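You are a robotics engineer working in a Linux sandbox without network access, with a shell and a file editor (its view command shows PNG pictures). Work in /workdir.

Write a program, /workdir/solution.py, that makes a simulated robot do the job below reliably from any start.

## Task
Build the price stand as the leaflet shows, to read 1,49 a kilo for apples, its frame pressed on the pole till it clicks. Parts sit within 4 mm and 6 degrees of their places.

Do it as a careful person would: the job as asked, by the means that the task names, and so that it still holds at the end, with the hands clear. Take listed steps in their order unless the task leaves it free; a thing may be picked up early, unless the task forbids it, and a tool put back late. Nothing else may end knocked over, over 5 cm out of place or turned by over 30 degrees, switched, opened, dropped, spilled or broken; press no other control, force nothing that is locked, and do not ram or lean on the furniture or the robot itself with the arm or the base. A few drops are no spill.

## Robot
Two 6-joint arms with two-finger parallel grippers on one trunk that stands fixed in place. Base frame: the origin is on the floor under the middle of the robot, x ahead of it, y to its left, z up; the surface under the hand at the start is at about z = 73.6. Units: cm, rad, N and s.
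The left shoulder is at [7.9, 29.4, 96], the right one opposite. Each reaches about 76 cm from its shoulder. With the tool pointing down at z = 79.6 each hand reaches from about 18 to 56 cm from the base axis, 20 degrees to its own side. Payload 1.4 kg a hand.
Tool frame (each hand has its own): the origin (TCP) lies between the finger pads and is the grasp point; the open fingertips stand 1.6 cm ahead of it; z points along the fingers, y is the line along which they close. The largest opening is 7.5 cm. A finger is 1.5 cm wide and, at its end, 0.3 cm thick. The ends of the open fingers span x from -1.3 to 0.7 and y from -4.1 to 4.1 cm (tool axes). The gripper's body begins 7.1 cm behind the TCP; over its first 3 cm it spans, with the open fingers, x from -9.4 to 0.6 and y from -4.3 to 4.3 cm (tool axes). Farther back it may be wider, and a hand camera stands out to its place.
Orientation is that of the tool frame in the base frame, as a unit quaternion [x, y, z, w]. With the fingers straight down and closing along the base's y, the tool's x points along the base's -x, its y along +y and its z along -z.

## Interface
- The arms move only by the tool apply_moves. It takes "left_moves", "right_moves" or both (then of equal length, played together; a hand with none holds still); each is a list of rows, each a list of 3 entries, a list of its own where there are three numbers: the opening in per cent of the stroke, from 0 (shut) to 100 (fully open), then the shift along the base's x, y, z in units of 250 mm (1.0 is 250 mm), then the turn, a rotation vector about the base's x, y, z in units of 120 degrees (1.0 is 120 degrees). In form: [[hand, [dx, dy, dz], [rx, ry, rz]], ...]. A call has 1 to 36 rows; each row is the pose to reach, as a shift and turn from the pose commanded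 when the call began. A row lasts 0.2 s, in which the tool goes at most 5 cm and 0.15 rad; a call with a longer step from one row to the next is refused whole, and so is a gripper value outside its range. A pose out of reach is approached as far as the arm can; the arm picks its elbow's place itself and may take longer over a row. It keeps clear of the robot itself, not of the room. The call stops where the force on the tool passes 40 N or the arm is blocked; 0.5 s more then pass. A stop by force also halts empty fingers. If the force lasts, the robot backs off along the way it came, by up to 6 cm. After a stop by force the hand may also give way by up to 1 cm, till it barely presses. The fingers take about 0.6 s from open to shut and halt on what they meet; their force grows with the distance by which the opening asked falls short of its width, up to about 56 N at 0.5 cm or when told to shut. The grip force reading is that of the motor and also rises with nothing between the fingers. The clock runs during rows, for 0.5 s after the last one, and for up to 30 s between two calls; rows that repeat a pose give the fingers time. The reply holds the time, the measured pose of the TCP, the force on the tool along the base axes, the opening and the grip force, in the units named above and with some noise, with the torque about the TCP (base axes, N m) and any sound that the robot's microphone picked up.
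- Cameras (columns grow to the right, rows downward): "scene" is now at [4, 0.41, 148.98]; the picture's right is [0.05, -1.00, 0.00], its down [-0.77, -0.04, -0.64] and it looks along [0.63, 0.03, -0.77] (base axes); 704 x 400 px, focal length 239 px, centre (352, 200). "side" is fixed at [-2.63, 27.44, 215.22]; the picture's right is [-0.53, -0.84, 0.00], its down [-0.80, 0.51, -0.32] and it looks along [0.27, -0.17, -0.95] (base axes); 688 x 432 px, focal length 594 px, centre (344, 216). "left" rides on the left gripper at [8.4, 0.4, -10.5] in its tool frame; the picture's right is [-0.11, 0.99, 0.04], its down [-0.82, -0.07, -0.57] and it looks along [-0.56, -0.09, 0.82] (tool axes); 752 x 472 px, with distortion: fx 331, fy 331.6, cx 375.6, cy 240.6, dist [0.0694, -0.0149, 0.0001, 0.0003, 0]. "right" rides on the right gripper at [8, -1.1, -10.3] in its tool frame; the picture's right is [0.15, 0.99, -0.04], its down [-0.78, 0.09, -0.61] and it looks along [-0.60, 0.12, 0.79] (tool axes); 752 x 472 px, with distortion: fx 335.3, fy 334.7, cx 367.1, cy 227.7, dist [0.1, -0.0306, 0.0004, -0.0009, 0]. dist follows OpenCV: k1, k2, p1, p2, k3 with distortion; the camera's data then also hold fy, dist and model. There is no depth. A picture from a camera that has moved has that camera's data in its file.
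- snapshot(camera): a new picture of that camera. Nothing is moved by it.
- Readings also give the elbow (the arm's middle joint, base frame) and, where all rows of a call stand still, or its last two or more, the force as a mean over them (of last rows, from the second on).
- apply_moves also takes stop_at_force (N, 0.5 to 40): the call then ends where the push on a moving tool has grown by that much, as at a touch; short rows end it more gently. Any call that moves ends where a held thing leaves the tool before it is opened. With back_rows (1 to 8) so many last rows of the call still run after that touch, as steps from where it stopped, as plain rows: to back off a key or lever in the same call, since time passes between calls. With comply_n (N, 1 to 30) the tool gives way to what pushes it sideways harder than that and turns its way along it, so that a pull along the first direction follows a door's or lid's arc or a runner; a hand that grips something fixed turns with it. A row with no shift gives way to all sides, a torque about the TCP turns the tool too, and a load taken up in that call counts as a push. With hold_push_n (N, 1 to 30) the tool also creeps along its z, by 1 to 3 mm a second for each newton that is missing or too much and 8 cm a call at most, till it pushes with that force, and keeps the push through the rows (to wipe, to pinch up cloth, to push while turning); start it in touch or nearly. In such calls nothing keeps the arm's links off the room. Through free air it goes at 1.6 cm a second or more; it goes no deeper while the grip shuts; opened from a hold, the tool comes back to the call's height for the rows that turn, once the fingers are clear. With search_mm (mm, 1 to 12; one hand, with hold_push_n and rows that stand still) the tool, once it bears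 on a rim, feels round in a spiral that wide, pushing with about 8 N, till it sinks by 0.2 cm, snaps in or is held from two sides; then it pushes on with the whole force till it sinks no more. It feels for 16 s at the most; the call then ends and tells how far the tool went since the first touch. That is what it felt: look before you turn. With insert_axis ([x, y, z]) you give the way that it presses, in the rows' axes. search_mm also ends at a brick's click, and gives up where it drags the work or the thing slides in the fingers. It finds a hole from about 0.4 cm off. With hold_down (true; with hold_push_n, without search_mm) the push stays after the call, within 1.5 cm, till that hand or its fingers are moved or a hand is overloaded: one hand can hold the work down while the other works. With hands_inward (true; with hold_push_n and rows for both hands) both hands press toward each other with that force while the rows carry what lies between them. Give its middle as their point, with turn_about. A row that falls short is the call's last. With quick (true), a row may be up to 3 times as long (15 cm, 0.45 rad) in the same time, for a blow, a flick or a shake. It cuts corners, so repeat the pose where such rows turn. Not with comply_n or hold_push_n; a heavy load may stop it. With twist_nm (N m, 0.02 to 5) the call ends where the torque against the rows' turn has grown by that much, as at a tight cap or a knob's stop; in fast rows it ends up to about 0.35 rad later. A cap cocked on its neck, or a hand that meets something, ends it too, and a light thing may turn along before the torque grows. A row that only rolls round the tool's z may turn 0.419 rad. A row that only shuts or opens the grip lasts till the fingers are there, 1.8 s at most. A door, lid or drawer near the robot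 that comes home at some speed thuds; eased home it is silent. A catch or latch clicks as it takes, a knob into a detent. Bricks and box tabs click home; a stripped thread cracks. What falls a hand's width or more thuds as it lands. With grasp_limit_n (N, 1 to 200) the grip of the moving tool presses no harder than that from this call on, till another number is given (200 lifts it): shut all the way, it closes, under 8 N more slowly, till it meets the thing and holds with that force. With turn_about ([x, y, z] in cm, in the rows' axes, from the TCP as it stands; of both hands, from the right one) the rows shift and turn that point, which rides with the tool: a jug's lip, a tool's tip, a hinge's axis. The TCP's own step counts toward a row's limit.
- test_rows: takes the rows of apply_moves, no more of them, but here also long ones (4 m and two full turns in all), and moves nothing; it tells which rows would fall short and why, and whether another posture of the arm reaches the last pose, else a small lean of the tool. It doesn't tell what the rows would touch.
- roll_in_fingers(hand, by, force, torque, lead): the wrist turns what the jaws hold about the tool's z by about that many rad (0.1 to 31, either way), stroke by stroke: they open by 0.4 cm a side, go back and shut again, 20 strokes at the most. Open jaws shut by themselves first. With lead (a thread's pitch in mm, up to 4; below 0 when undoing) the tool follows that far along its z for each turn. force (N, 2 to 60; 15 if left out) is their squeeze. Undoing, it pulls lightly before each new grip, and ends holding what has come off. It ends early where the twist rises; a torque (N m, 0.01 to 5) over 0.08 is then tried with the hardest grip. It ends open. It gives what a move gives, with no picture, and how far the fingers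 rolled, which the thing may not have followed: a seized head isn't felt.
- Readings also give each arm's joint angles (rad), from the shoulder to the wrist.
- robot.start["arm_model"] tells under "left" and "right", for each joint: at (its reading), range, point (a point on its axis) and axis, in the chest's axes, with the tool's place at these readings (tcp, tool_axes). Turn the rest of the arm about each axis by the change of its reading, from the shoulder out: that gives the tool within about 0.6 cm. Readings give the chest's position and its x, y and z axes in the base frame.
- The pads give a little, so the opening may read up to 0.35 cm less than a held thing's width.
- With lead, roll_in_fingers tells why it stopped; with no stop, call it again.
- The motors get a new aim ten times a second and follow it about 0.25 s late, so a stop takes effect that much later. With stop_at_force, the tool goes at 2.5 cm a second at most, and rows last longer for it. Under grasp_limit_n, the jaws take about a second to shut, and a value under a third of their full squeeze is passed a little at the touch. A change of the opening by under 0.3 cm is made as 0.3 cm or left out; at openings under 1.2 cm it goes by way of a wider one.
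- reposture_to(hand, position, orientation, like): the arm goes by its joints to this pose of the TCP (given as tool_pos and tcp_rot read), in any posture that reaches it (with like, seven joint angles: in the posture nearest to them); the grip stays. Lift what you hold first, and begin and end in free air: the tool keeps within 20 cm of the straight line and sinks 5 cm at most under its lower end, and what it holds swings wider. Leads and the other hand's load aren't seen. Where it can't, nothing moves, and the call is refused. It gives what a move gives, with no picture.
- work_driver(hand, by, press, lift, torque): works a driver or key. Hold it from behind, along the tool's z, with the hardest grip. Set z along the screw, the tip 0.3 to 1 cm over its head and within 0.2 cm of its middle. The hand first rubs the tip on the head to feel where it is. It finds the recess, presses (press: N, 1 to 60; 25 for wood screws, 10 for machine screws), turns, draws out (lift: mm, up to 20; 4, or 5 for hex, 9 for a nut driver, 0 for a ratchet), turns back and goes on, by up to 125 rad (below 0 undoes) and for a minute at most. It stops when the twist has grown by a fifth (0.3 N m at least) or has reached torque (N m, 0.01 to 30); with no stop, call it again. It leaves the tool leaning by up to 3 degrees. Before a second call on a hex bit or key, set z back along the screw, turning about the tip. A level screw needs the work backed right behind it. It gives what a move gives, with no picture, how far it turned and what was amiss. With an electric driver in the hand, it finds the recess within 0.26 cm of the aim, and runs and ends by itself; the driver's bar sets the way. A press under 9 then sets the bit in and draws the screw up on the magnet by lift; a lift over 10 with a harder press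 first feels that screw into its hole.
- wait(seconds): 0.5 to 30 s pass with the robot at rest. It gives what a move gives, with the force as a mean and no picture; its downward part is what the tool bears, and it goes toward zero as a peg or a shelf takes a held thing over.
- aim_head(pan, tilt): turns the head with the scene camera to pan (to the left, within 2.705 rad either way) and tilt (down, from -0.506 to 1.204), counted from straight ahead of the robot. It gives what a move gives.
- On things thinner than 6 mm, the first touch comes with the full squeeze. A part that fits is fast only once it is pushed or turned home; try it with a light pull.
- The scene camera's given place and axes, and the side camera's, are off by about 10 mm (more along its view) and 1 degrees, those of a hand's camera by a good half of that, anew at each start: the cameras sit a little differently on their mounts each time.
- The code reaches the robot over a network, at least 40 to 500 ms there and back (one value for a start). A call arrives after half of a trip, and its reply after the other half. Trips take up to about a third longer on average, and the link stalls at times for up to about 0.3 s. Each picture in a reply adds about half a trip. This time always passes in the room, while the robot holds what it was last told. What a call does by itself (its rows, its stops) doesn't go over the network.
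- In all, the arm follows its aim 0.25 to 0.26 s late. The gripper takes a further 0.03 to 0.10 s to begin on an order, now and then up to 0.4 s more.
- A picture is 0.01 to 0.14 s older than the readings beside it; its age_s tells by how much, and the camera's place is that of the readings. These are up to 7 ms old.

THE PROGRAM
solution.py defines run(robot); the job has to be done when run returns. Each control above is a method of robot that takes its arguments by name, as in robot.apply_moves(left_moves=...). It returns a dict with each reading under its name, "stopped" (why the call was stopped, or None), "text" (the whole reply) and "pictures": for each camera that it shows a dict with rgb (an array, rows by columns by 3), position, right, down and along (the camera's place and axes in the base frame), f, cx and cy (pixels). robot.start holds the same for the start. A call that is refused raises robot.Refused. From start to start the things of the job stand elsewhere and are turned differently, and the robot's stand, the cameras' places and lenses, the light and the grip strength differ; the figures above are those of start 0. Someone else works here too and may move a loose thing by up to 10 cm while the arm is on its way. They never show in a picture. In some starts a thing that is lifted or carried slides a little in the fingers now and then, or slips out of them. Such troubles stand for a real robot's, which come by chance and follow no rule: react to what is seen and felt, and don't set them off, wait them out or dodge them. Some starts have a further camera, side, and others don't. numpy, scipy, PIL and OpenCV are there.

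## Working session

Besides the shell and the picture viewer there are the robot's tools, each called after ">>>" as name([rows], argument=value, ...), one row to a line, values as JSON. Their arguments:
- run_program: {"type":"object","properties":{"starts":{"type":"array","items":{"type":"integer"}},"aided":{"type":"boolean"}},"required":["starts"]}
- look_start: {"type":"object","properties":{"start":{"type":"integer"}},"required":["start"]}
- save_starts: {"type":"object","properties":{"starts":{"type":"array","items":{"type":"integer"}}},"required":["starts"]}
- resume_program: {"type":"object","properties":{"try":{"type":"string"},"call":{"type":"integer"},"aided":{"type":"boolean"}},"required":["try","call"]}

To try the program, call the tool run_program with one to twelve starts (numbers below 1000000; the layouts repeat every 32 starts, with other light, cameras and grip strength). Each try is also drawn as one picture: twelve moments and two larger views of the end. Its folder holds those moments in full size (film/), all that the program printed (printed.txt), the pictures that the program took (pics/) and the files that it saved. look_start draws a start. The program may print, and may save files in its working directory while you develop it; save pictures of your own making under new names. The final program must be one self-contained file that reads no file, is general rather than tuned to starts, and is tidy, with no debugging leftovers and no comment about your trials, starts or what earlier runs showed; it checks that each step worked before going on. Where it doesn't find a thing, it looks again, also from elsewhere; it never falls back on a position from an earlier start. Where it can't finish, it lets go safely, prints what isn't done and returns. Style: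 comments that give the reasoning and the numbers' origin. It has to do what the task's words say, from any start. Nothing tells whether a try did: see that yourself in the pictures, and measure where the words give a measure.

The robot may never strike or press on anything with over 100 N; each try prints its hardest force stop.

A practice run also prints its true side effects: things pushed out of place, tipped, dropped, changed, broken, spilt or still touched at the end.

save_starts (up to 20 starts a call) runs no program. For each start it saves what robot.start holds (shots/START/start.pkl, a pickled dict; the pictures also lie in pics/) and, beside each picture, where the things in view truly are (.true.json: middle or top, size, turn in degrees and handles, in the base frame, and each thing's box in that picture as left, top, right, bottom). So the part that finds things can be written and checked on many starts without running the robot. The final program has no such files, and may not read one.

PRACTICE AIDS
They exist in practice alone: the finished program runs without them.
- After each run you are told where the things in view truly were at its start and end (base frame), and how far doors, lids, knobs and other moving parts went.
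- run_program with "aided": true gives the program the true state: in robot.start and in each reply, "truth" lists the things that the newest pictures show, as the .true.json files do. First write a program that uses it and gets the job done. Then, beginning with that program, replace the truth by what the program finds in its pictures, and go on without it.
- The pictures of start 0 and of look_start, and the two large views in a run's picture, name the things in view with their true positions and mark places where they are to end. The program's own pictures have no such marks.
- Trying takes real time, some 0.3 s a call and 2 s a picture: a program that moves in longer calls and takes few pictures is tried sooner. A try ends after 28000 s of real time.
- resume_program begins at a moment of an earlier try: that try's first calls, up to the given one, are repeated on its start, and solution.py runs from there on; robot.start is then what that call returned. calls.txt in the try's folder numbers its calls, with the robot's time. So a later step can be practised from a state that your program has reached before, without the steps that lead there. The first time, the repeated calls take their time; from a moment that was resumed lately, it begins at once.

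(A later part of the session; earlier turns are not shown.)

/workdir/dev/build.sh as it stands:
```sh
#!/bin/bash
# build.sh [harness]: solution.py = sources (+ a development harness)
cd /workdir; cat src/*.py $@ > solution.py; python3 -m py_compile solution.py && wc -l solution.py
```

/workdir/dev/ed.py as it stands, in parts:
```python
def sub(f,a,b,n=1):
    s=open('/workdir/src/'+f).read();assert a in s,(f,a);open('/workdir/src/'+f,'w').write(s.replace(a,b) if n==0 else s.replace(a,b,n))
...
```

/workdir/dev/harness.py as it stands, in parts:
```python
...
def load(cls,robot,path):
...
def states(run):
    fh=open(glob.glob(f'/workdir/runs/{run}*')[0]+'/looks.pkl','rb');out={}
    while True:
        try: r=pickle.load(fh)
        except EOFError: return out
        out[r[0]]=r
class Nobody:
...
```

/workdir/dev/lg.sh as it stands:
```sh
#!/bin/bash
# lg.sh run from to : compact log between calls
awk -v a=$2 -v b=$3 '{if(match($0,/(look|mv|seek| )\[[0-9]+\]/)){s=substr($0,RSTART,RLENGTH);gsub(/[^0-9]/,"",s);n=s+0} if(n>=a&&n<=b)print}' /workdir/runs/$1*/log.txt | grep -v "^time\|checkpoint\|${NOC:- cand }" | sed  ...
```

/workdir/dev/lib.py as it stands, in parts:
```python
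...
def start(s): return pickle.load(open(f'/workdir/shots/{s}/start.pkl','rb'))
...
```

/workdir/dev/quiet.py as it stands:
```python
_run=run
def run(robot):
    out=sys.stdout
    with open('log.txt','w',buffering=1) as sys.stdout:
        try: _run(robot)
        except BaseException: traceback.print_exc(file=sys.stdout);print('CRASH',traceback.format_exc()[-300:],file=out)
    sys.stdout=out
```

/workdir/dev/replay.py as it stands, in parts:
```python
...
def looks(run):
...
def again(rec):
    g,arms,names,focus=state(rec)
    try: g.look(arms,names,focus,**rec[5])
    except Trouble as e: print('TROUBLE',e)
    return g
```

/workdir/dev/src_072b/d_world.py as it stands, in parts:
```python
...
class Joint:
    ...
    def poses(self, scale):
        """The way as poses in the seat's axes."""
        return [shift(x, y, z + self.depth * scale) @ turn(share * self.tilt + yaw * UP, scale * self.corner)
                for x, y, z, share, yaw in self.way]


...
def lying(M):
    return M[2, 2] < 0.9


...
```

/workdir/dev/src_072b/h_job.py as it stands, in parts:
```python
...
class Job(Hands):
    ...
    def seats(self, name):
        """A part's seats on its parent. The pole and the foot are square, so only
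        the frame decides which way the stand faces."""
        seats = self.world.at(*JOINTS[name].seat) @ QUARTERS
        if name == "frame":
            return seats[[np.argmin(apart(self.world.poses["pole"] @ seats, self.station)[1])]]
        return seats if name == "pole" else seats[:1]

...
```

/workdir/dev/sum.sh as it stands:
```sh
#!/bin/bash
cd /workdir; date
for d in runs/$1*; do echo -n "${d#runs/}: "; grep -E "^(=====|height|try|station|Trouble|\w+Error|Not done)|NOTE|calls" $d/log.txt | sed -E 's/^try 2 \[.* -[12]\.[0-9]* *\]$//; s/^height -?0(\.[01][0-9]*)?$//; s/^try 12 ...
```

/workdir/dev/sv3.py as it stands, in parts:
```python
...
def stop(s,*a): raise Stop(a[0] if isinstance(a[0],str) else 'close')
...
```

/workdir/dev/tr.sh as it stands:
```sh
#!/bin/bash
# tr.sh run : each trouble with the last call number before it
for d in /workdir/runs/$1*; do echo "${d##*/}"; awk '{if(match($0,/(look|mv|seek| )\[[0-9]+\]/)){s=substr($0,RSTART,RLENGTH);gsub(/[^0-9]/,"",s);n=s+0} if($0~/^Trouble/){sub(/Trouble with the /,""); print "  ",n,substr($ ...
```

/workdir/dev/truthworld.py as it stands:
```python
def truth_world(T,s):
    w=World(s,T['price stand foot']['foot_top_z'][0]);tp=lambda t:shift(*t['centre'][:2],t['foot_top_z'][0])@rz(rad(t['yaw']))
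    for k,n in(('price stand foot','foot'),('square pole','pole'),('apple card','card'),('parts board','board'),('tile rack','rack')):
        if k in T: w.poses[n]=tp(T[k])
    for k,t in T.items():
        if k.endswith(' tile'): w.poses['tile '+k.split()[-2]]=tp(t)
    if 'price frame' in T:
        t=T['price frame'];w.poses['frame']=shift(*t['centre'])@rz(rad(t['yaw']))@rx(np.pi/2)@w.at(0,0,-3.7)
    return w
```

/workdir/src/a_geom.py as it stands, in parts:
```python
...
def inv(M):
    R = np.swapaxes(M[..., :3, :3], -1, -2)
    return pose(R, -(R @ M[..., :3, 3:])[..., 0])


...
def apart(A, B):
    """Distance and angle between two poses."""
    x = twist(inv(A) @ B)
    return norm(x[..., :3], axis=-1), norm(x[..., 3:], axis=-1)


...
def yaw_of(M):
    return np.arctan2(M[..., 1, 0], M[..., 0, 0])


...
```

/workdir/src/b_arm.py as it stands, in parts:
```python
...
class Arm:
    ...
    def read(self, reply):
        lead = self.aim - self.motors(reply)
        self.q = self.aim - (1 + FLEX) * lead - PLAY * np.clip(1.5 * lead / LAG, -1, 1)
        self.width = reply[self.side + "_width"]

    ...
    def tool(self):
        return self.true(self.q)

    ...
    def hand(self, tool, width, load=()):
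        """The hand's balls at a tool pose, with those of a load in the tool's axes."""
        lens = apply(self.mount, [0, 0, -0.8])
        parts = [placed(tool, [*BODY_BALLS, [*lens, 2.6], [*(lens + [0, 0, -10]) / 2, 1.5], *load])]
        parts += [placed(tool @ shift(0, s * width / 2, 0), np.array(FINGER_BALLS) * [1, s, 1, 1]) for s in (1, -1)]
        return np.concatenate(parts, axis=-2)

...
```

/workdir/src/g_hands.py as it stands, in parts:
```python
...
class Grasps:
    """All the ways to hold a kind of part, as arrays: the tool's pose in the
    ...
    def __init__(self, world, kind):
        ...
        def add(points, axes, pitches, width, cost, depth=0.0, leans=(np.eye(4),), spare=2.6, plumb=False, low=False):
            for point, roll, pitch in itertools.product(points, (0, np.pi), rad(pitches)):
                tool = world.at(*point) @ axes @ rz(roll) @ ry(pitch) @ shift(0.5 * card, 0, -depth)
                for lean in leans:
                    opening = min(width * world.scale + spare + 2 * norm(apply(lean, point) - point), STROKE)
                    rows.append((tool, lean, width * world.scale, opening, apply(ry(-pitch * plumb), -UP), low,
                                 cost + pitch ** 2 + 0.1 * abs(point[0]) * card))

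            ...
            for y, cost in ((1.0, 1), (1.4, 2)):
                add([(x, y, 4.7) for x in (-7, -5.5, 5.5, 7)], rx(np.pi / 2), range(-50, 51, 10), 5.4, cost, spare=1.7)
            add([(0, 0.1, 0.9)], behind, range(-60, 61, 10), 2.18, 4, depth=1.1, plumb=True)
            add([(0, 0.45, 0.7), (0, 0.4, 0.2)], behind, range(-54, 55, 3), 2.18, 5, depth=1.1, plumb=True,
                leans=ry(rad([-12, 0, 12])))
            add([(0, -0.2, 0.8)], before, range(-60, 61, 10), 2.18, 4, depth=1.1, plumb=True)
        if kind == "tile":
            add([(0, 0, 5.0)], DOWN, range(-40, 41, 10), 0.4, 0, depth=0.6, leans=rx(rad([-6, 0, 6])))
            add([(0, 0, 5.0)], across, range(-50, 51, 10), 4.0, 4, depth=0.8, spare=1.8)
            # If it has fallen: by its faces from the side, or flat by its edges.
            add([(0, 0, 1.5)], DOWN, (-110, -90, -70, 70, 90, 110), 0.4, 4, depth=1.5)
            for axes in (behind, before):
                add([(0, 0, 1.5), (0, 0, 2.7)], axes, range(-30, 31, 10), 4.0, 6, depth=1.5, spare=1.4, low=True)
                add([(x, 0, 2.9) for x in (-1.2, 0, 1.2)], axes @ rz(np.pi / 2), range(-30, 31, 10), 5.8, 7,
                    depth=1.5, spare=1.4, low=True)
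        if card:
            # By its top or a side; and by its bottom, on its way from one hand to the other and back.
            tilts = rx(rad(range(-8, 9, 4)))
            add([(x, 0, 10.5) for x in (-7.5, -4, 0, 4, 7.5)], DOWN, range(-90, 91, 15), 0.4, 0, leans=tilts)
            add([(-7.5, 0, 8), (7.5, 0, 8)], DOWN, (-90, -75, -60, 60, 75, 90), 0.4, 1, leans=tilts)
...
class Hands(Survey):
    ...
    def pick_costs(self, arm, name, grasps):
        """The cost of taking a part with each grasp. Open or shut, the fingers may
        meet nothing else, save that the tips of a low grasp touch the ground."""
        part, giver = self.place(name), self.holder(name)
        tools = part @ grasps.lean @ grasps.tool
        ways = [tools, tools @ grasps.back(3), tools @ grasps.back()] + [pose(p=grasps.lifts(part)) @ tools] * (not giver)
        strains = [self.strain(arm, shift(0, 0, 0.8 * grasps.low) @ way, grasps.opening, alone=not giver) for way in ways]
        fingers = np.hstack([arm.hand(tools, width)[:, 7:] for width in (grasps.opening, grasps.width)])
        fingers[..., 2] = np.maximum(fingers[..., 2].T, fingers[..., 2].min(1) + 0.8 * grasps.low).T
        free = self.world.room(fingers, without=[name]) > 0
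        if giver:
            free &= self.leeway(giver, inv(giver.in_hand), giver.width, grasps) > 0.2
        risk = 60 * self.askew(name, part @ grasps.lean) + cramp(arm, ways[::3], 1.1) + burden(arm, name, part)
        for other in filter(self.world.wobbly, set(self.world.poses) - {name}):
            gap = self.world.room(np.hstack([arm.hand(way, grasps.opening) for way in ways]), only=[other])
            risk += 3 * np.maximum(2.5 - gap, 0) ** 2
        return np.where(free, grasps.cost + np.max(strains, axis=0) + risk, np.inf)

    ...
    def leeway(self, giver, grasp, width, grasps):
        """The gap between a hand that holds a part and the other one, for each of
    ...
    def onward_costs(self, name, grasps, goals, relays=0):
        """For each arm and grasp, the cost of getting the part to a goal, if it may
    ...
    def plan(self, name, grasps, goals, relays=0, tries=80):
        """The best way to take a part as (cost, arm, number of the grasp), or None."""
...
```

```bash
cd /workdir; ls runs/071_start582 | grep -v jpg; tail -3 runs/071_start582/log.txt; tail -2 runs/071_start582/calls.txt 2>/dev/null; for d in runs/071*; do echo $d $(grep -c . $d/log.txt) $(grep -E "^time" $d/log.txt | tr '\n' ' ') $(tail -1 $d/log.txt | cut -c1-100); done; cat runs/071_start582/printed.txt | tail -5
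```

```text
log.txt
looks.pkl
moves.pkl
pics
printed.txt
solution.py
state_before_foot.pkl
state_before_survey.pkl
===== foot
== checkpoint before_foot at call 10
time 326
runs/071_start575 160 time 0 time 131 time 131
runs/071_start576 172 time 0 time 150 time 150
runs/071_start577 173 time 0 time 161 time 161
runs/071_start582 163 time 0 time 112 time 326 time 326
runs/071_start583 201 time 0 time 57 time 300 seek[30] rack scene True 7.1s table
runs/071_start586 185 time 0 time 53 time 337 look[35] l doubt[1.0] 7.2s S[0.68] board:0.64 card:0.68 pole:0.83 dl[-0.09 -0.1 -0.11 0.27 0.6
runs/071_start587 197 time 0 time 42 time 262 off [-0.08 -0.26 5.1 -0.35 0.4 0.3 ]
runs/071_start591 173 time 0 time 157 time 157
runs/071_start593 160 time 0 time 115 time 115
runs/071_start595 193 time 0 time 58 time 310 mv[43] l settle 0.3 miss [ 0.01 -0.04 0.03] q [-1 -2 3 -3 0 -3] F [1.4, -1.4, 0.7] w2.87
runs/071_start596 159 time 0 time 118 time 118
runs/071_start606 160 time 0 time 120 time 120
```

```bash
cd /workdir; cat > solution.py <<'E'
import time
def run(robot):
    for pause in (100, 200, 400):
        robot.wait(seconds=0.5)
        t = time.time()
        while time.time() - t < pause:
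            sum(range(10000))
        robot.wait(seconds=0.5)
        print("pause of", pause, "s was borne", flush=True)
E
```

```text
(no output)
```

>>> resume_program(try="074_start658", call=1)

```text
start 658: the program ran to its end; ended at 101 s after 6 calls; force stops 0; side effects: none; picture: runs/075_start658/film.png
truly, at the start (base frame, cm): price stand foot middle [28.9, 11.5, 75.3], turned 178.0 degrees; square pole middle [42.1, 28.2, 79.1], turned -163.0 degrees; figure one tile middle [40.6, -20.8, 77.7], turned -108.0 degrees; figure four tile middle [48.4, -23.4, 77.7], turned -108.0 degrees; figure nine tile middle [45.2, -6.6, 77.7], turned -108.0 degrees; kilo tile middle [53.4, -9.3, 77.7], turned -108.0 degrees; apple card middle [40.8, 43.7, 81.2], turned -68.0 degrees; price frame middle [29.5, 33.3, 75.4], turned -80.0 degrees; figure seven tile middle [42.9, -13.7, 77.7], turned -108.0 degrees; parts board middle [37.6, 39.1, 75.4], turned -68.0 degrees; tile rack middle [47.0, -15.1, 75.1], turned -108.0 degrees; figure six tile middle [51.0, -16.4, 77.7], turned -108.0 degrees; leaflet middle [65.7, 16.6, 86.9], turned -79.0 degrees
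truly, at the end (base frame, cm): price stand foot middle [28.9, 11.5, 75.3], turned 178.0 degrees; square pole middle [42.1, 28.2, 79.1], turned -163.0 degrees; figure one tile middle [40.6, -20.8, 77.7], turned -108.0 degrees; figure four tile middle [48.4, -23.4, 77.7], turned -108.0 degrees; figure nine tile middle [45.2, -6.6, 77.7], turned -108.0 degrees; kilo tile middle [53.4, -9.3, 77.7], turned -108.0 degrees; apple card middle [40.8, 43.7, 81.2], turned -68.0 degrees; price frame middle [29.5, 33.3, 75.4], turned -80.0 degrees; figure seven tile middle [42.9, -13.7, 77.7], turned -108.0 degrees; tile rack middle [47.0, -15.1, 75.1], turned -108.0 degrees; figure six tile middle [51.0, -16.4, 77.7], turned -108.0 degrees; parts board middle [37.6, 39.1, 75.4], turned -68.0 degrees; leaflet middle [65.7, 16.6, 86.9], turned -79.0 degrees
pause of 100 s was borne
pause of 200 s was borne
pause of 400 s was borne
```

```bash
cd /workdir; dev/build.sh dev/harness.py dev/quiet.py; free -m; cat /sys/fs/cgroup/memory.max /sys/fs/cgroup/memory.peak /sys/fs/cgroup/memory.events 2>/dev/null; cat > /tmp/mem.py <<'E'
import resource,tracemalloc
exec(open('/workdir/dev/replay.py').read())
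def peak(t,f):
    tracemalloc.start();t0=time.time();f();print(t,'peak %.0f MB'%(tracemalloc.get_traced_memory()[1]/1e6),'%.0fs'%(time.time()-t0),'rss',resource.getrusage(0).ru_maxrss//1024);tracemalloc.stop()
for r in ('073_start646','074_start658'):
    g=load(Job,Nobody(),f'/workdir/runs/{r}/state_before_foot.pkl')
    peak('station',g.choose_station)
L=looks('074_start660')
for n in list(L)[:2]+[93]+list(L)[-6:]: peak(f'look {n}',lambda:again(L[n]))
E
python3 /tmp/mem.py
```

```text
2545 solution.py
               total        used        free      shared  buff/cache   available
Mem:            3984         402        3591          13         228        3582
Swap:              0           0           0
station peak 90 MB 83s rss 176
station peak 83 MB 79s rss 176
look 8 peak 104 MB 6s rss 198
look 10 peak 117 MB 3s rss 255
TROUBLE the frame can't be seen where expected
look 93 peak 102 MB 5s rss 282
look 354 peak 140 MB 5s rss 360
look 359 peak 107 MB 4s rss 417
look 360 peak 98 MB 3s rss 450
look 361 peak 98 MB 3s rss 496
look 362 peak 98 MB 3s rss 536
look 363 peak 98 MB 3s rss 579
```

>>> run_program(starts=[668,669,671,672,673,678,679,682,683,687,692,696])

```text
start 668: the program ran to its end; ended at 768 s after 310 calls; force stops 0; side effects: none; picture: runs/076_start668/film.png
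truly, at the start (base frame, cm): price stand foot middle [37.5, 8.4, 75.1], turned 11.0 degrees; square pole middle [41.3, 20.2, 78.6], turned 69.0 degrees; figure one tile middle [49.3, -28.9, 77.3], turned -46.0 degrees; figure four tile middle [54.5, -23.9, 77.3], turned -46.0 degrees; figure nine tile middle [39.9, -19.3, 77.3], turned -46.0 degrees; kilo tile middle [45.1, -14.3, 77.3], turned -46.0 degrees; apple card middle [50.0, 31.1, 80.4], turned -111.0 degrees; price frame middle [37.3, 36.4, 75.3], turned 11.0 degrees; parts board middle [45.1, 30.0, 75.2], turned -111.0 degrees; figure seven tile middle [44.6, -24.1, 77.3], turned -46.0 degrees; leaflet middle [67.7, 12.2, 86.9], turned -89.0 degrees; tile rack middle [47.2, -21.6, 74.9], turned -46.0 degrees; figure six tile middle [49.8, -19.1, 77.3], turned -46.0 degrees
truly, at the end (base frame, cm): price stand foot middle [28.3, 0.7, 75.1], turned -44.0 degrees; square pole middle [28.2, 0.7, 78.4], turned 46.0 degrees; figure one tile middle [23.3, 4.7, 86.2], turned -44.0 degrees; figure four tile middle [26.3, 1.8, 86.2], turned -44.0 degrees; figure nine tile middle [29.4, -1.1, 86.2], turned -44.0 degrees; kilo tile middle [32.5, -4.1, 86.2], turned -44.0 degrees; apple card middle [28.5, 0.9, 89.3], turned -44.0 degrees; price frame middle [28.2, 0.7, 84.4], turned -44.0 degrees; parts board middle [45.1, 30.0, 75.2], turned -111.0 degrees; figure seven tile middle [44.7, -24.0, 77.3], turned -46.0 degrees

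start 669: the program ran to its end; ended at 758 s after 306 calls; force stops 0; side effects: none; picture: runs/076_start669/film.png
truly, at the start (base frame, cm): price stand foot middle [41.4, -11.5, 75.3], turned -19.0 degrees; square pole middle [48.9, 9.4, 79.0], turned 106.0 degrees; figure one tile middle [45.3, -39.4, 77.6], turned -42.0 degrees; figure four tile middle [50.6, -33.6, 77.6], turned -42.0 degrees; figure nine tile middle [34.3, -29.8, 77.6], turned -42.0 degrees; kilo tile middle [39.9, -23.6, 77.6], turned -42.0 degrees; apple card middle [51.3, 24.4, 81.0], turned -82.0 degrees; price frame middle [38.3, 23.9, 75.5], turned 42.0 degrees; figure seven tile middle [39.7, -34.7, 77.6], turned -42.0 degrees; figure six tile middle [45.3, -28.5, 77.6], turned -42.0 degrees; tile rack middle [42.5, -31.6, 75.1], turned -42.0 degrees; parts board middle [47.2, 20.8, 75.4], turned -82.0 degrees
truly, at the end (base frame, cm): price stand foot middle [32.4, -5.9, 75.3], turned -45.0 degrees; square pole middle [32.4, -5.9, 78.8], turned 135.0 degrees; figure one tile middle [27.2, -1.3, 87.3], turned -45.0 degrees; figure four tile middle [30.4, -4.6, 87.3], turned -45.0 degrees; figure nine tile middle [33.7, -7.9, 87.3], turned -45.0 degrees; kilo tile middle [37.0, -11.2, 87.3], turned -45.0 degrees; apple card middle [32.7, -5.6, 90.7], turned -45.0 degrees; price frame middle [32.4, -5.9, 85.3], turned -45.0 degrees; figure seven tile middle [39.8, -34.7, 77.6], turned -42.0 degrees; tile rack middle [42.6, -31.6, 75.1], turned -42.0 degrees; figure six tile middle [45.4, -28.5, 77.6], turned -42.0 degrees

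start 671: the program ran to its end; ended at 819 s after 300 calls; force stops 0; side effects: none; picture: runs/076_start671/film.png
truly, at the start (base frame, cm): price stand foot middle [58.0, -5.4, 75.6], turned 124.0 degrees; square pole middle [55.2, 16.5, 79.5], turned 106.0 degrees; figure one tile middle [47.3, -35.4, 78.0], turned -88.0 degrees; figure four tile middle [55.4, -35.2, 78.0], turned -88.0 degrees; figure nine tile middle [46.8, -20.5, 78.0], turned -88.0 degrees; kilo tile middle [55.1, -20.2, 78.0], turned -88.0 degrees; apple card middle [53.6, 32.0, 81.5], turned -67.0 degrees; price frame middle [40.8, 16.8, 75.7], turned 56.0 degrees; figure seven tile middle [47.1, -27.9, 78.0], turned -88.0 degrees; tile rack middle [51.1, -27.8, 75.4], turned -88.0 degrees; figure six tile middle [55.4, -27.7, 78.0], turned -88.0 degrees; parts board middle [50.6, 27.3, 75.8], turned -67.0 degrees
truly, at the end (base frame, cm): price stand foot middle [35.6, -10.0, 75.6], turned 136.0 degrees; square pole middle [35.6, -10.0, 79.3], turned 46.0 degrees; figure one tile middle [30.0, -5.4, 88.1], turned -44.0 degrees; figure four tile middle [33.5, -8.7, 88.1], turned -44.0 degrees; figure nine tile middle [36.9, -12.0, 88.1], turned -44.0 degrees; kilo tile middle [40.4, -15.3, 88.1], turned -44.0 degrees; apple card middle [35.8, -9.8, 91.5], turned -44.0 degrees; price frame middle [35.6, -10.0, 86.0], turned -44.0 degrees; figure seven tile middle [46.9, -27.9, 78.0], turned -88.0 degrees

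start 672: the program ran to its end; ended at 827 s after 334 calls; force stops 0; side effects: none; picture: runs/076_start672/film.png
truly, at the start (base frame, cm): price stand foot middle [42.3, 10.0, 75.1], turned -28.0 degrees; square pole middle [40.8, 26.0, 78.7], turned -90.0 degrees; figure one tile middle [43.0, -27.5, 77.4], turned -76.0 degrees; figure four tile middle [50.2, -25.8, 77.4], turned -76.0 degrees; figure nine tile middle [39.7, -14.1, 77.4], turned -76.0 degrees; kilo tile middle [48.1, -11.6, 77.4], turned -85.0 degrees; apple card middle [44.3, 40.0, 80.6], turned -87.0 degrees; price frame middle [35.9, 45.5, 75.6], turned -48.0 degrees; figure seven tile middle [41.3, -20.8, 77.4], turned -76.0 degrees; figure six tile middle [48.6, -19.0, 77.4], turned -76.0 degrees; tile rack middle [44.9, -19.9, 74.9], turned -76.0 degrees; parts board middle [40.2, 36.9, 75.2], turned -87.0 degrees; leaflet middle [66.5, 15.2, 86.9], turned -84.0 degrees
truly, at the end (base frame, cm): price stand foot middle [28.8, 1.2, 75.1], turned 136.0 degrees; square pole middle [28.8, 1.2, 78.5], turned -133.0 degrees; figure one tile middle [23.6, 5.4, 86.6], turned -43.0 degrees; figure four tile middle [26.8, 2.4, 86.6], turned -43.0 degrees; figure nine tile middle [30.0, -0.6, 86.6], turned -43.0 degrees; kilo tile middle [33.3, -3.6, 86.6], turned -43.0 degrees; apple card middle [29.0, 1.4, 89.8], turned -43.0 degrees; price frame middle [28.8, 1.2, 84.7], turned -43.0 degrees; parts board middle [40.3, 36.9, 75.2], turned -86.0 degrees; figure seven tile middle [39.6, -21.8, 77.4], turned -68.0 degrees

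start 673: the program ran to its end; ended at 866 s after 322 calls; force stops 0; side effects: none; picture: runs/076_start673/film.png
truly, at the start (base frame, cm): price stand foot middle [41.2, -0.3, 75.6], turned -21.0 degrees; square pole middle [50.9, 9.6, 79.3], turned -167.0 degrees; figure one tile middle [44.2, -22.6, 77.9], turned -99.0 degrees; figure four tile middle [49.5, -37.9, 77.9], turned -99.0 degrees; figure nine tile middle [52.8, -24.6, 77.9], turned 79.0 degrees; kilo tile middle [41.9, -36.7, 77.9], turned 81.0 degrees; apple card middle [54.3, 24.1, 81.2], turned -86.0 degrees; price frame middle [40.2, 25.8, 75.8], turned -130.0 degrees; figure seven tile middle [43.1, -29.6, 77.9], turned -99.0 degrees; tile rack middle [46.9, -30.2, 75.4], turned -99.0 degrees; figure six tile middle [50.7, -30.9, 77.9], turned -99.0 degrees; parts board middle [50.1, 20.8, 75.7], turned -86.0 degrees; leaflet middle [72.5, -7.7, 87.3], turned -95.0 degrees
truly, at the end (base frame, cm): price stand foot middle [30.1, -2.1, 75.6], turned -25.0 degrees; square pole middle [30.1, -2.1, 79.1], turned 65.0 degrees; figure one tile middle [23.7, 0.3, 87.5], turned -25.0 degrees; figure four tile middle [27.7, -1.6, 87.5], turned -25.0 degrees; figure nine tile middle [31.9, -3.5, 87.5], turned -25.0 degrees; kilo tile middle [36.0, -5.4, 87.5], turned -25.0 degrees; apple card middle [30.3, -1.7, 90.8], turned -25.0 degrees; price frame middle [30.1, -2.1, 85.5], turned -25.0 degrees; figure seven tile middle [43.2, -29.6, 77.9], turned -99.0 degrees; figure six tile middle [51.0, -30.9, 77.9], turned -99.0 degrees; tile rack middle [47.0, -30.3, 75.4], turned -99.0 degrees

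start 678: the program ran to its end; ended at 993 s after 366 calls; force stops 0; side effects: none; picture: runs/076_start678/film.png
truly, at the start (base frame, cm): price stand foot middle [57.3, 9.1, 74.8], turned 59.0 degrees; square pole middle [53.9, 24.1, 78.7], turned -1.0 degrees; figure one tile middle [34.9, -20.4, 77.2], turned -106.0 degrees; figure four tile middle [42.7, -22.6, 77.2], turned -106.0 degrees; figure nine tile middle [38.7, -5.6, 77.2], turned -106.0 degrees; kilo tile middle [47.2, -8.0, 77.2], turned -106.0 degrees; apple card middle [58.3, 37.1, 80.7], turned -85.0 degrees; price frame middle [42.3, 10.8, 74.2], turned -68.0 degrees; figure seven tile middle [36.7, -13.0, 77.2], turned -106.0 degrees; tile rack middle [40.9, -14.2, 74.6], turned -106.0 degrees; figure six tile middle [45.1, -15.4, 77.2], turned -106.0 degrees; parts board middle [53.8, 33.5, 74.9], turned -85.0 degrees
truly, at the end (base frame, cm): price stand foot middle [34.8, 30.0, 74.8], turned 24.0 degrees; square pole middle [34.8, 30.0, 78.5], turned -65.0 degrees; figure one tile middle [31.2, 36.4, 87.4], turned -65.0 degrees; figure four tile middle [33.2, 32.0, 87.4], turned -65.0 degrees; figure nine tile middle [35.3, 27.6, 87.4], turned -65.0 degrees; kilo tile middle [37.4, 23.1, 87.4], turned -65.0 degrees; apple card middle [35.1, 30.1, 90.9], turned -65.0 degrees; price frame middle [34.8, 30.0, 85.3], turned -65.0 degrees

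start 679: the program ran to its end; ended at 805 s after 313 calls; force stops 0; side effects: none; picture: runs/076_start679/film.png
truly, at the start (base frame, cm): price stand foot middle [56.3, -3.2, 74.9], turned 160.0 degrees; square pole middle [45.7, 19.9, 78.3], turned -124.0 degrees; figure one tile middle [50.1, -32.7, 77.0], turned -84.0 degrees; figure four tile middle [57.5, -31.7, 77.0], turned -83.0 degrees; figure nine tile middle [48.5, -19.2, 77.0], turned -83.0 degrees; kilo tile middle [55.7, -18.3, 77.0], turned -83.0 degrees; apple card middle [55.4, 30.2, 80.2], turned -116.0 degrees; price frame middle [39.4, -4.4, 74.4], turned 82.0 degrees; parts board middle [50.4, 29.5, 74.9], turned -116.0 degrees; figure seven tile middle [49.4, -25.9, 77.0], turned -83.0 degrees; tile rack middle [53.0, -25.5, 74.7], turned -83.0 degrees; figure six tile middle [56.6, -25.0, 77.0], turned -83.0 degrees
truly, at the end (base frame, cm): price stand foot middle [28.0, 9.3, 74.9], turned 175.0 degrees; square pole middle [28.0, 9.3, 78.2], turned 175.0 degrees; figure one tile middle [21.5, 9.4, 86.1], turned -5.0 degrees; figure four tile middle [25.8, 9.0, 86.1], turned -5.0 degrees; figure nine tile middle [30.1, 8.6, 86.1], turned -5.0 degrees; kilo tile middle [34.5, 8.2, 86.1], turned -5.0 degrees; apple card middle [28.0, 9.7, 89.3], turned -5.0 degrees; price frame middle [28.0, 9.3, 84.2], turned -5.0 degrees; figure seven tile middle [49.4, -25.9, 77.0], turned -83.0 degrees; parts board middle [50.7, 29.4, 74.9], turned -116.0 degrees

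start 682: the program ran to its end; ended at 923 s after 374 calls; force stops 0; side effects: none; picture: runs/076_start682/film.png
truly, at the start (base frame, cm): price stand foot middle [58.2, 8.3, 76.2], turned 134.0 degrees; square pole middle [47.2, 24.1, 80.1], turned -110.0 degrees; figure one tile middle [43.9, -26.1, 78.6], turned -79.0 degrees; figure four tile middle [51.8, -24.6, 78.6], turned -79.0 degrees; figure nine tile middle [41.1, -11.5, 78.6], turned -79.0 degrees; kilo tile middle [49.3, -9.9, 78.6], turned -79.0 degrees; apple card middle [55.3, 37.4, 82.1], turned -104.0 degrees; price frame middle [34.9, 24.9, 75.7], turned -108.0 degrees; parts board middle [50.0, 35.5, 76.3], turned -104.0 degrees; figure seven tile middle [42.5, -18.8, 78.6], turned -79.0 degrees; tile rack middle [46.5, -18.0, 76.0], turned -79.0 degrees; figure six tile middle [50.7, -17.2, 78.6], turned -79.0 degrees
truly, at the end (base frame, cm): price stand foot middle [31.4, 3.3, 76.2], turned 85.0 degrees; square pole middle [31.4, 3.3, 79.9], turned -95.0 degrees; figure one tile middle [24.2, 3.4, 88.6], turned -5.0 degrees; figure four tile middle [28.9, 3.0, 88.6], turned -5.0 degrees; figure nine tile middle [33.7, 2.5, 88.6], turned -5.0 degrees; kilo tile middle [38.5, 2.1, 88.6], turned -5.0 degrees; apple card middle [31.4, 3.7, 92.1], turned -5.0 degrees; price frame middle [31.4, 3.3, 86.5], turned -5.0 degrees; parts board middle [50.1, 35.5, 76.3], turned -104.0 degrees

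start 683: the program ran to its end; ended at 856 s after 337 calls; force stops 0; side effects: none; picture: runs/076_start683/film.png
truly, at the start (base frame, cm): price stand foot middle [51.1, 1.1, 75.6], turned 175.0 degrees; square pole middle [45.7, 14.6, 79.2], turned -81.0 degrees; figure one tile middle [40.0, -31.7, 77.9], turned -78.0 degrees; figure four tile middle [47.6, -30.1, 77.9], turned -78.0 degrees; figure nine tile middle [44.7, -16.5, 77.9], turned -78.0 degrees; kilo tile middle [38.1, -16.8, 77.9], turned -72.0 degrees; apple card middle [49.9, 28.4, 81.1], turned -89.0 degrees; price frame middle [73.9, 31.8, 75.2], turned 93.0 degrees; figure seven tile middle [38.6, -24.9, 77.9], turned -78.0 degrees; figure six tile middle [46.2, -23.3, 77.9], turned -78.0 degrees; tile rack middle [42.5, -24.0, 75.5], turned -78.0 degrees; parts board middle [45.6, 25.5, 75.7], turned -89.0 degrees; leaflet middle [73.4, -9.3, 87.4], turned -88.0 degrees
truly, at the end (base frame, cm): price stand foot middle [31.4, 1.3, 75.6], turned 65.0 degrees; square pole middle [31.4, 1.2, 79.0], turned -25.0 degrees; figure one tile middle [25.2, 3.6, 87.1], turned -25.0 degrees; figure four tile middle [29.2, 1.8, 87.1], turned -25.0 degrees; figure nine tile middle [33.2, -0.1, 87.1], turned -25.0 degrees; kilo tile middle [37.3, -2.0, 87.1], turned -25.0 degrees; apple card middle [31.6, 1.4, 90.4], turned -25.0 degrees; price frame middle [31.4, 1.3, 85.2], turned -25.0 degrees; figure seven tile middle [38.7, -24.9, 77.9], turned -78.0 degrees; parts board middle [45.6, 25.5, 75.7], turned -89.0 degrees

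start 687: the program ran to its end; ended at 876 s after 342 calls; force stops 0; side effects: none; picture: runs/076_start687/film.png
truly, at the start (base frame, cm): price stand foot middle [35.7, 9.7, 76.0], turned -6.0 degrees; square pole middle [45.5, 22.0, 79.6], turned 160.0 degrees; figure one tile middle [51.9, -15.6, 78.2], turned 68.0 degrees; figure four tile middle [46.6, -28.6, 78.2], turned -112.0 degrees; figure nine tile middle [44.9, -12.8, 78.2], turned -112.0 degrees; kilo tile middle [39.7, -25.8, 78.2], turned 68.0 degrees; apple card middle [55.8, 32.2, 81.4], turned -118.0 degrees; price frame middle [40.8, 34.8, 76.1], turned -19.0 degrees; figure seven tile middle [42.3, -19.3, 78.2], turned -112.0 degrees; figure six tile middle [49.2, -22.1, 78.2], turned -112.0 degrees; tile rack middle [45.8, -20.7, 75.8], turned -112.0 degrees; parts board middle [50.6, 31.7, 76.1], turned -118.0 degrees
truly, at the end (base frame, cm): price stand foot middle [27.0, -10.1, 76.0], turned -115.0 degrees; square pole middle [27.0, -10.1, 79.4], turned 65.0 degrees; figure one tile middle [20.7, -7.7, 87.5], turned -25.0 degrees; figure four tile middle [24.7, -9.6, 87.5], turned -25.0 degrees; figure nine tile middle [28.7, -11.4, 87.5], turned -25.0 degrees; kilo tile middle [32.8, -13.3, 87.5], turned -25.0 degrees; apple card middle [27.1, -9.8, 90.8], turned -25.0 degrees; price frame middle [27.0, -10.1, 85.6], turned -25.0 degrees; parts board middle [50.6, 31.7, 76.1], turned -118.0 degrees

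start 692: the program ran to its end; ended at 833 s after 327 calls; force stops 0; side effects: none; picture: runs/076_start692/film.png
truly, at the start (base frame, cm): price stand foot middle [46.8, 7.9, 76.0], turned -95.0 degrees; square pole middle [47.9, 30.2, 79.9], turned 152.0 degrees; figure one tile middle [45.5, -26.5, 78.4], turned -82.0 degrees; figure four tile middle [53.6, -25.4, 78.4], turned -82.0 degrees; figure nine tile middle [43.4, -11.4, 78.4], turned -82.0 degrees; kilo tile middle [51.8, -10.2, 78.4], turned -82.0 degrees; apple card middle [59.3, 38.0, 81.9], turned -122.0 degrees; price frame middle [42.1, 46.3, 75.9], turned 18.0 degrees; figure seven tile middle [44.4, -18.9, 78.4], turned -82.0 degrees; tile rack middle [48.5, -18.4, 75.7], turned -82.0 degrees; figure six tile middle [52.9, -17.8, 78.4], turned -82.0 degrees; parts board middle [53.6, 37.8, 76.1], turned -122.0 degrees; leaflet middle [72.4, -1.0, 87.5], turned -88.0 degrees
truly, at the end (base frame, cm): price stand foot middle [27.5, -9.7, 76.0], turned -95.0 degrees; square pole middle [27.5, -9.7, 79.7], turned 86.0 degrees; figure one tile middle [20.2, -9.8, 88.6], turned -4.0 degrees; figure four tile middle [25.0, -10.1, 88.6], turned -4.0 degrees; figure nine tile middle [29.8, -10.4, 88.6], turned -4.0 degrees; kilo tile middle [34.7, -10.8, 88.6], turned -4.0 degrees; apple card middle [27.5, -9.3, 92.1], turned -4.0 degrees; price frame middle [27.5, -9.7, 86.5], turned -4.0 degrees; parts board middle [53.6, 37.8, 76.1], turned -122.0 degrees

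start 696: the program ran to its end; ended at 793 s after 331 calls; force stops 0; side effects: none; picture: runs/076_start696/film.png
truly, at the start (base frame, cm): price stand foot middle [49.3, 7.1, 74.8], turned 40.0 degrees; square pole middle [41.5, 25.1, 78.5], turned 80.0 degrees; figure one tile middle [43.4, -22.7, 77.1], turned -88.0 degrees; figure four tile middle [51.2, -22.5, 77.1], turned -88.0 degrees; figure nine tile middle [43.0, -8.4, 77.1], turned -88.0 degrees; kilo tile middle [50.7, -8.2, 77.1], turned -88.0 degrees; apple card middle [48.4, 38.3, 80.5], turned -100.0 degrees; price frame middle [65.9, 20.9, 74.3], turned 92.0 degrees; parts board middle [43.5, 36.2, 74.9], turned -100.0 degrees; figure seven tile middle [43.2, -15.6, 77.1], turned -88.0 degrees; tile rack middle [47.1, -15.4, 74.6], turned -88.0 degrees; figure six tile middle [50.9, -15.3, 77.1], turned -88.0 degrees
truly, at the end (base frame, cm): price stand foot middle [32.6, 10.3, 74.8], turned -6.0 degrees; square pole middle [32.6, 10.2, 78.3], turned 83.0 degrees; figure one tile middle [25.7, 10.5, 86.7], turned -7.0 degrees; figure four tile middle [30.2, 10.0, 86.7], turned -7.0 degrees; figure nine tile middle [34.8, 9.5, 86.7], turned -7.0 degrees; kilo tile middle [39.4, 9.0, 86.7], turned -7.0 degrees; apple card middle [32.6, 10.6, 90.0], turned -7.0 degrees; price frame middle [32.6, 10.2, 84.7], turned -7.0 degrees; parts board middle [43.5, 36.2, 74.9], turned -100.0 degrees
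```

```bash
cd /workdir; dev/sum.sh 076; dev/tr.sh 076
```

```text
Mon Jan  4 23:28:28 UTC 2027
076_start668: |su |fo |po |fr ! the frame can't be seen where expected |fr |on |fo |ni |ki |ca |ch time 1794 calls 310 
076_start669: |su |fo |po |fr try 17 |on |fo |ni |ki |ca |ch time 1672 calls 306 
076_start671: |su |fo |po |fr |on |fo |ni |ki |ca height -0.25 |ch time 1736 calls 300 
076_start672: |su |fo |po |fr |on |fo ! the tile four can't be seen where expected |fo |ni |ki |ca height -0.26 |ch time 1687 calls 334 
076_start673: |su |fo |po |fr try 17 |on |fo |ni |ki |ca |ch time 1826 calls 322 
076_start678: |su |fo |po |fr try 2 [ 0.1 -0.08 -0.17] try 2 [ 0.03 0.02 -0.94] |on |fo ! the fingers didn't close on the tile four as they should |fo |ni |ki |ca height -0.28 |ch time 1754 calls 366 
076_start679: |su |fo |po try 2 [-0.02 -0.26 -0.85] |fr |on |fo |ni |ki |ca |ch time 1737 calls 313 
076_start682: |su |fo |po |fr  [87] SLIP |fr |on |fo |ni |ki try 2 [-0.25 -0.09 0.18] |ca height 0.24 |ch time 1879 calls 374 
076_start683: |su |fo |po |fr try 2 [-0.52 0.59 0. ] |on |fo |ni |ki |ca |ch time 1674 calls 337 
076_start687: |su |fo |po |fr |on |fo |ni |ki |ca |ch time 1873 calls 342 
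076_start692: |su |fo |po |fr try 17 |on |fo |ni |ki |ca try rock |ch time 1781 calls 327 
076_start696: |su |fo |po |fr  [82] SLIP |fr |on height -0.21 |fo |ni |ki |ca |ch time 1645 calls 331 
076_start668
   68 frame: the frame can't be seen where expected
076_start669
076_start671
076_start672
   164 tile four: the tile four can't be seen where expected
076_start673
076_start678
   190 tile four: the fingers didn't close on the tile four as they should
076_start679
076_start682
   87 frame: the left arm was stopped (stopped in row 7 (left hand): the hel
076_start683
076_start687
076_start692
076_start696
   82 frame: the left arm was stopped (stopped in row 7 (left hand): the hel
```

```bash
cd /workdir; dev/lg.sh 076_start672 158 176 250; echo; dev/lg.sh 076_start678 178 212 200
```

```text
 mv[159] r trace 5.0 miss [0.1 -0.1 -0.0] F [-0.4, 0.7, -2.0]
 look[161] r+l S[0.7] foot:0.95/0.8 pole:0.00/0.6 frame:0.75/0.7 one:0.95/0.8 dr[0.0 0.0 -0.0 -0.0 -0.0 -0.2] dl[-0. -0.0 0.0 -0.0 0.0 -0.] d_tile one[-0.0 0.0 0.0 1. -0.2 -1.7]
height 0.05
===== tile four
 mv[162] l travel 39.2 miss [-0.1 -0.0 -0.2] F [1.1, -0.3, -2.2]
 mv[163] r travel 40.3 miss [0.2 0.1 0.0] F [-5.4, 1.0, 0.4]
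 look[164] r S[0.45, 0.4] rack:0.6 nine:0.0 seven:0.6 kilo:0.0 six:0.7 four:0.3 dr[0. 0. 0. 0. 0. 0.] d_tile four[0. 0. 0. 0. 0. 0.]
Trouble with the tile four: the tile four can't be seen where expected
===== tile four
 mv[165] r travel 40.9 miss [-0.0 -0.0 0.0] F [2.2, -0.9, 2.2]
 seek[167] foot scene True 1.5s table
 seek[167] board scene True 2.0s table
 seek[167] rack scene True 1.9s table
 seek[167] tile four scene True 0.9s rack
 mv[168] r travel 39.2 miss [0.1 0.0 0.1] F [-2.9, 0.2, 0.4]
 look[169] r S[0.6] foot:0.0 board:0.0 rack:0.6 dr[0.2 0.0 -0.1 -0.1 0.4 0.0]
 seek[169] tile four right True 3.6s rack
 figure tile four right four
 mv[170] r travel 2.0 miss [-0.1 0.1 0.0] F [-5.6, -0.7, -0.7]
 look[171] r S[0.61, 0.6] rack:0.7 nine:0.0 seven:0.6 kilo:0.0 six:0.9 four:0.6 dr[0.0 -0.0 -0.0 -0.1 1.0 0.1] d_tile four[0.0 0.0 0. -0.2 0.2 -0.1]
 mv[172] r trace 2.5 miss [0.0 0.0 0.2] F [-0.2, 0.4, 1.6]
 look[173] r S[0.6] rack:0.7 nine:0.0 seven:0.6 kilo:0.0 six:0.8 four:0.6 dr[-0.0 -0.0 0. -0.0 -0.0 -0.0] d_tile four[-0.0 -0.0 -0. -0.7 -0.0 0.1]
 mv[174] r trace 3.7 miss [0.0 -0.0 0.2] F [0.7, -1.0, 1.6]
 look[175] r S[0.7] rack:0.7 nine:0.0 seven:0.6 kilo:0.0 six:0.9 four:0.7 dr[0.0 -0.0 0.0 -0.0 -0.2 -0.0] d_tile four[0.2 -0.2 0. -3.0 -0.0 -0.4]
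 mv[176] r settle 0.2 miss [-0.0 0.0 -0.1] F [-6.1, -0.3, 0.0] w3.02

 mv[178] l trace 3.9 miss [0.0 0.1 -0.2] F [-1.7, 5.6, 1.4]
 look[179] l S[0.7] rack:0.6 nine:0.8 seven:0.8 kilo:0.0 six:0.7 four:0.8 dl[0.0 0.0 -0.0 0.0 0.6 0.2] d_tile four[0.0 0.1 -0.0 -0.8 -0.2 0.0]
 mv[180] l settle 0.4 miss [0.1 -0.3 0.4] F [-1.5, 2.7, 0.3] w5.62
 mv[181] l settle 0.6 miss [0.1 -0.0 0.1] F [-0.3, -2.1, 0.2] w5.62
 mv[182] l trace 3.1 miss [0. -0.0 -0.1] F [-2.7, 6.9, 1.0]
 look[183] l S[0.7] rack:0.7 nine:0.0 seven:0.8 kilo:0.0 six:0.7 four:0.8 dl[0.0 0.0 0.0 -0.0 0.1 0.1] d_tile four[0.1 0.0 0. -0.3 -0.3 -0.7]
 mv[184] l settle 0.2 miss [-0.0 0.2 -0.4] F [1.1, -6.9, -1.9] w5.62
 mv[185] l settle 0.6 miss [-0.0 -0.0 -0.1] F [0.7, 0.0, -0.3] w5.62
 mv[186] l trace 0.8 miss [-0.3 0.1 -0.4] F [-2.4, 2.8, 0.8]
 mv[188] l grip 0.0 miss [0.1 -0.0 0.0] F [-0.1, 2.0, -0.5] w0.00
 mv[190] l grip 0.0 miss [0.0 0. 0.0] F [-0.9, 1.7, -1.1] w5.62
Trouble with the tile four: the fingers didn't close on the tile four as they should
===== tile four
 mv[192] l trace 5.0 miss [-0.0 -0.1 0.0] F [2.5, -5.3, -1.3]
 mv[194] l travel 79.3 miss [-0.0 0.0 -0.0] F [2.5, 2.2, 2.0]
 seek[196] foot scene True 3.3s table
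 seek[196] board scene True 4.5s table
 seek[196] rack scene True 1.9s table
 seek[196] tile four scene True 1.1s rack
 mv[197] r travel 40.3 miss [-0.0 -0.1 -0.0] F [-0.4, 0.9, 1.9]
 look[198] r S[0.6] foot:0.0 board:0.0 rack:0.6 dr[-0.1 0.1 -0.0 0.0 0.3 -0.0]
 seek[198] tile four right True 2.2s rack
 figure tile four right four
 mv[199] r travel 40.1 miss [0.1 -0.1 -0.1] F [1.3, 1.5, -2.1]
 mv[201] l travel 75.7 miss [0.0 -0.5 0.2] F [-2.2, 5.4, 0.3]
 look[202] l S[0.7] rack:0.7 nine:0.8 seven:0.8 kilo:0.8 six:0.6 four:0.7 dl[0.2 0.0 0.1 -0.4 -0.3 0.1] d_tile four[0.1 -0. -0.0 -0.2 0.1 0.1]
 mv[203] l trace 2.4 miss [0.1 0.2 -0.2] F [-2.1, 5.9, 0.5]
 look[204] l S[0.7] rack:0.7 nine:0.0 seven:0.8 kilo:0.7 six:0.7 four:0.8 dl[0. -0.0 -0. 0.1 0.1 -0.1] d_tile four[-0.1 0.0 -0.0 -0.1 0.1 0.6]
 mv[205] l trace 3.4 miss [-0.1 0.2 0.0] F [-3.7, 6.9, 0.5]
 look[206] l S[0.7] rack:0.6 nine:0.0 seven:0.6 kilo:0.7 six:0.7 four:0.9 dl[0.0 0.0 0.0 0. 0.3 0.0] d_tile four[0.1 0.0 0.0 0.3 -0.2 0.0]
 mv[207] l settle 0.4 miss [0.0 0.2 -0.0] F [-2.6, 2.7, -0.8] w6.01
 mv[208] l settle 0.3 miss [-0.0 0.0 0.0] F [-4.2, 7.0, 0.7] w6.01
 mv[209] l grip 0.0 miss [-0.1 -0.0 -0.0] F [-1.0, 2.6, 0.0] w4.14
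 mv[211] l trace 4.0 miss [0.1 0.0 -0.3] F [0.0, 0.5, -1.8]
 look[212] l S[0.7] four:0.8 rack:0.7 nine:0.0 seven:0.8 kilo:0.8 six:0.6 dl[-0.1 -0. -0.0 -0.0 -0.0 -0.0] d_tile four[0.0 -0.0 0.1 0.4 -0.0 -0.0]
```

```bash
cd /workdir; dev/lg.sh 076_start678 170 178 150; cat > /tmp/t1.py <<'E'
exec(open('/workdir/dev/replay.py').read())
S=states('076_start672')
last=None
for n in S:
    g=load(Job,Nobody(),S[n][1])
    if 'tile four' not in g.world.poses: continue
    M=g.world.poses['rack'];s='%.1f %.1f %.0f'%(*M[:2,3],np.degrees(yaw_of(M)))
    if last is None or apart(M,last)[0]>0.3: print(n,s,S[n][4]);last=M
S=states('076_start678')
for n in [k for k in S if 168<k<182]:
    g=load(Job,Nobody(),S[n][1]);name='tile four';gr=Grasps(g.world,'tile');goals=g.world.poses['frame']@g.seats(name)
    for relays,g.daring in itertools.product(range(2),(0,0.5,1)):
        p=g.plan(name,gr,goals,relays);print(n,relays,g.daring,p and (round(p[0],1),p[1].side,int(p[2])),end=' | ')
    print()
E
python3 /tmp/t1.py
```

```text
 mv[171] l trace 5.0 miss [0.0 0.1 0.2] F [0.3, -1.0, -1.9]
 look[173] l+r S[0.7] foot:0.98/0.8 pole:0.00/0.6 frame:0.71/0.6 one:0.86/0.6 dl[-0.0 0.0 -0.0 -0.1 0.0 0.2] dr[-0. -0. 0.0 0.0 0.1 0.0] d_tile one[-0
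height 0.04
===== tile four
 mv[175] r travel 77.0 miss [-0.0 -0.0 -0.1] F [2.7, -1.6, 2.1]
 mv[176] l travel 62.1 miss [-0.2 -0.1 0.1] F [-2.7, 7.5, 0.1]
 look[177] l S[0.6] rack:0.6 nine:0.7 seven:0.8 kilo:0.6 six:0.6 four:0.7 dl[0.2 0.1 0.3 -0.0 -0.8 0.2] d_tile four[0.1 -0.0 0. -1.0 -0. 0.7]
 mv[178] l trace 3.9 miss [0.0 0.1 -0.2] F [-1.7, 5.6, 1.4]
12 44.8 -20.2 -78 ['foot']
174 45.1 -20.1 -77 ['tile four']
263 44.0 -20.4 -71 ['tile kilo', 'frame']
171 0 0 None | 171 0 0.5 (np.float64(14.6), 'left', 54) | 171 0 1 (np.float64(14.6), 'left', 54) | 171 1 0 None | 171 1 0.5 (np.float64(14.6), 'left', 54) | 171 1 1 (np.float64(14.6), 'left', 54) | 
176 0 0 (np.float64(13.0), 'left', 54) | 176 0 0.5 (np.float64(13.0), 'left', 54) | 176 0 1 (np.float64(13.0), 'left', 54) | 176 1 0 (np.float64(13.0), 'left', 54) | 176 1 0.5 (np.float64(13.0), 'left', 54) | 176 1 1 (np.float64(13.0), 'left', 54) | 
178 0 0 None | 178 0 0.5 None | 178 0 1 None | 178 1 0 (np.float64(21.2), 'left', 178) | 178 1 0.5 (np.float64(21.2), 'left', 178) | 178 1 1 (np.float64(21.2), 'left', 178) | 
```

```bash
cd /workdir; python3 - <<'E'
exec(open('/workdir/dev/ed.py').read())
sub('g_hands.py','''            add([(0, 0, 5.0)], across, range(-50, 51, 10), 4.0, 4, depth=0.8, spare=1.8)
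''','''            add([(0, 0, 5.0)], across, range(-50, 51, 10), 4.0, 4, depth=0.8, spare=1.8)
            # Lower down, which leaves its top to the other hand.
            add([(0, 0, 3.2)], across, (-90, -75, -60, -45, 45, 60, 75, 90), 4.0, 5, depth=0.7, spare=1.8)
''')
sub('g_hands.py','''        if giver:
            free &= self.leeway(giver, inv(giver.in_hand), giver.width, grasps) > 0.2
''','''        if giver:
            free &= self.leeway(giver, inv(giver.in_hand), giver.width, grasps) > 0.2
        elif not lying(part):
            free &= ~grasps.low
''')
E
cat > /tmp/t1.py <<'E'
exec(open('/workdir/dev/replay.py').read())
S=states('076_start678')
for n in [k for k in S if 168<k<182]:
    g=load(Job,Nobody(),S[n][1]);name='tile four';gr=Grasps(g.world,'tile');goals=g.world.poses['frame']@g.seats(name)
    for relays,g.daring in itertools.product(range(2),(0,1)):
        p=g.plan(name,gr,goals,relays);print(n,relays,g.daring,p and (float(round(p[0],1)),p[1].side,int(p[2])),end=' | ')
    print()
    g.daring=0
    for a in g.arms: print(a.side,np.round(g.pick_costs(a,name,gr)[76:92],0))
puts=g.onward_costs(name,gr,goals)
print({int(i):round(float(c),1) for i,c in enumerate(puts[g.left]) if np.isfinite(c)})
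for i in range(76,92): print(i,np.round(g.leeway(g.right,gr.tool[i],gr.width[i],gr)[np.isfinite(puts[g.left])].max(),1),end='; ')
E
python3 /tmp/t1.py
```

```text
171 0 0 None | 171 0 1 (14.6, 'left', 54) | 171 1 0 None | 171 1 1 (14.6, 'left', 54) | 
left [inf inf inf inf inf inf inf inf inf inf inf inf inf inf inf inf]
right [inf inf inf  6. inf inf inf inf inf inf inf inf inf inf inf inf]
176 0 0 (13.0, 'left', 54) | 176 0 1 (13.0, 'left', 54) | 176 1 0 (13.0, 'left', 54) | 176 1 1 (13.0, 'left', 54) | 
left [inf inf inf inf inf inf inf inf inf inf inf inf inf inf inf inf]
right [inf inf inf  6. inf inf inf inf inf inf inf inf inf inf inf inf]
178 0 0 None | 178 0 1 None | 178 1 0 None | 178 1 1 None | 
left [inf inf inf inf inf inf inf inf inf inf inf inf inf inf inf inf]
right [inf inf inf  6. inf inf inf inf inf inf inf inf inf inf inf inf]
{0: 1.1, 1: 1.1, 2: 1.1, 3: 1.1, 4: 1.1, 5: 1.1, 6: 1.1, 7: 1.1, 8: 1.1, 9: 1.1, 10: 1.1, 11: 1.1, 12: 1.1, 13: 1.1, 14: 1.1, 15: 1.2, 16: 1.2, 17: 1.2, 18: 2.0, 19: 2.0, 20: 2.0, 36: 1.4, 37: 1.4, 38: 1.4, 39: 1.2, 40: 1.2, 41: 1.2, 42: 1.1, 43: 1.1, 44: 1.1, 45: 1.1, 46: 1.1, 47: 1.1, 48: 1.1, 49: 1.1, 50: 1.1, 51: 1.1, 52: 1.1, 53: 1.1, 54: 1.3, 55: 1.4, 56: 1.4, 57: 1.4, 58: 1.3, 59: 1.3}
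76 0.1; 77 0.0; 78 0.0; 79 0.0; 80 0.0; 81 0.0; 82 0.4; 83 1.3; 84 0.1; 85 0.0; 86 0.0; 87 0.0; 88 0.0; 89 0.0; 90 0.1; 91 1.3; 
```

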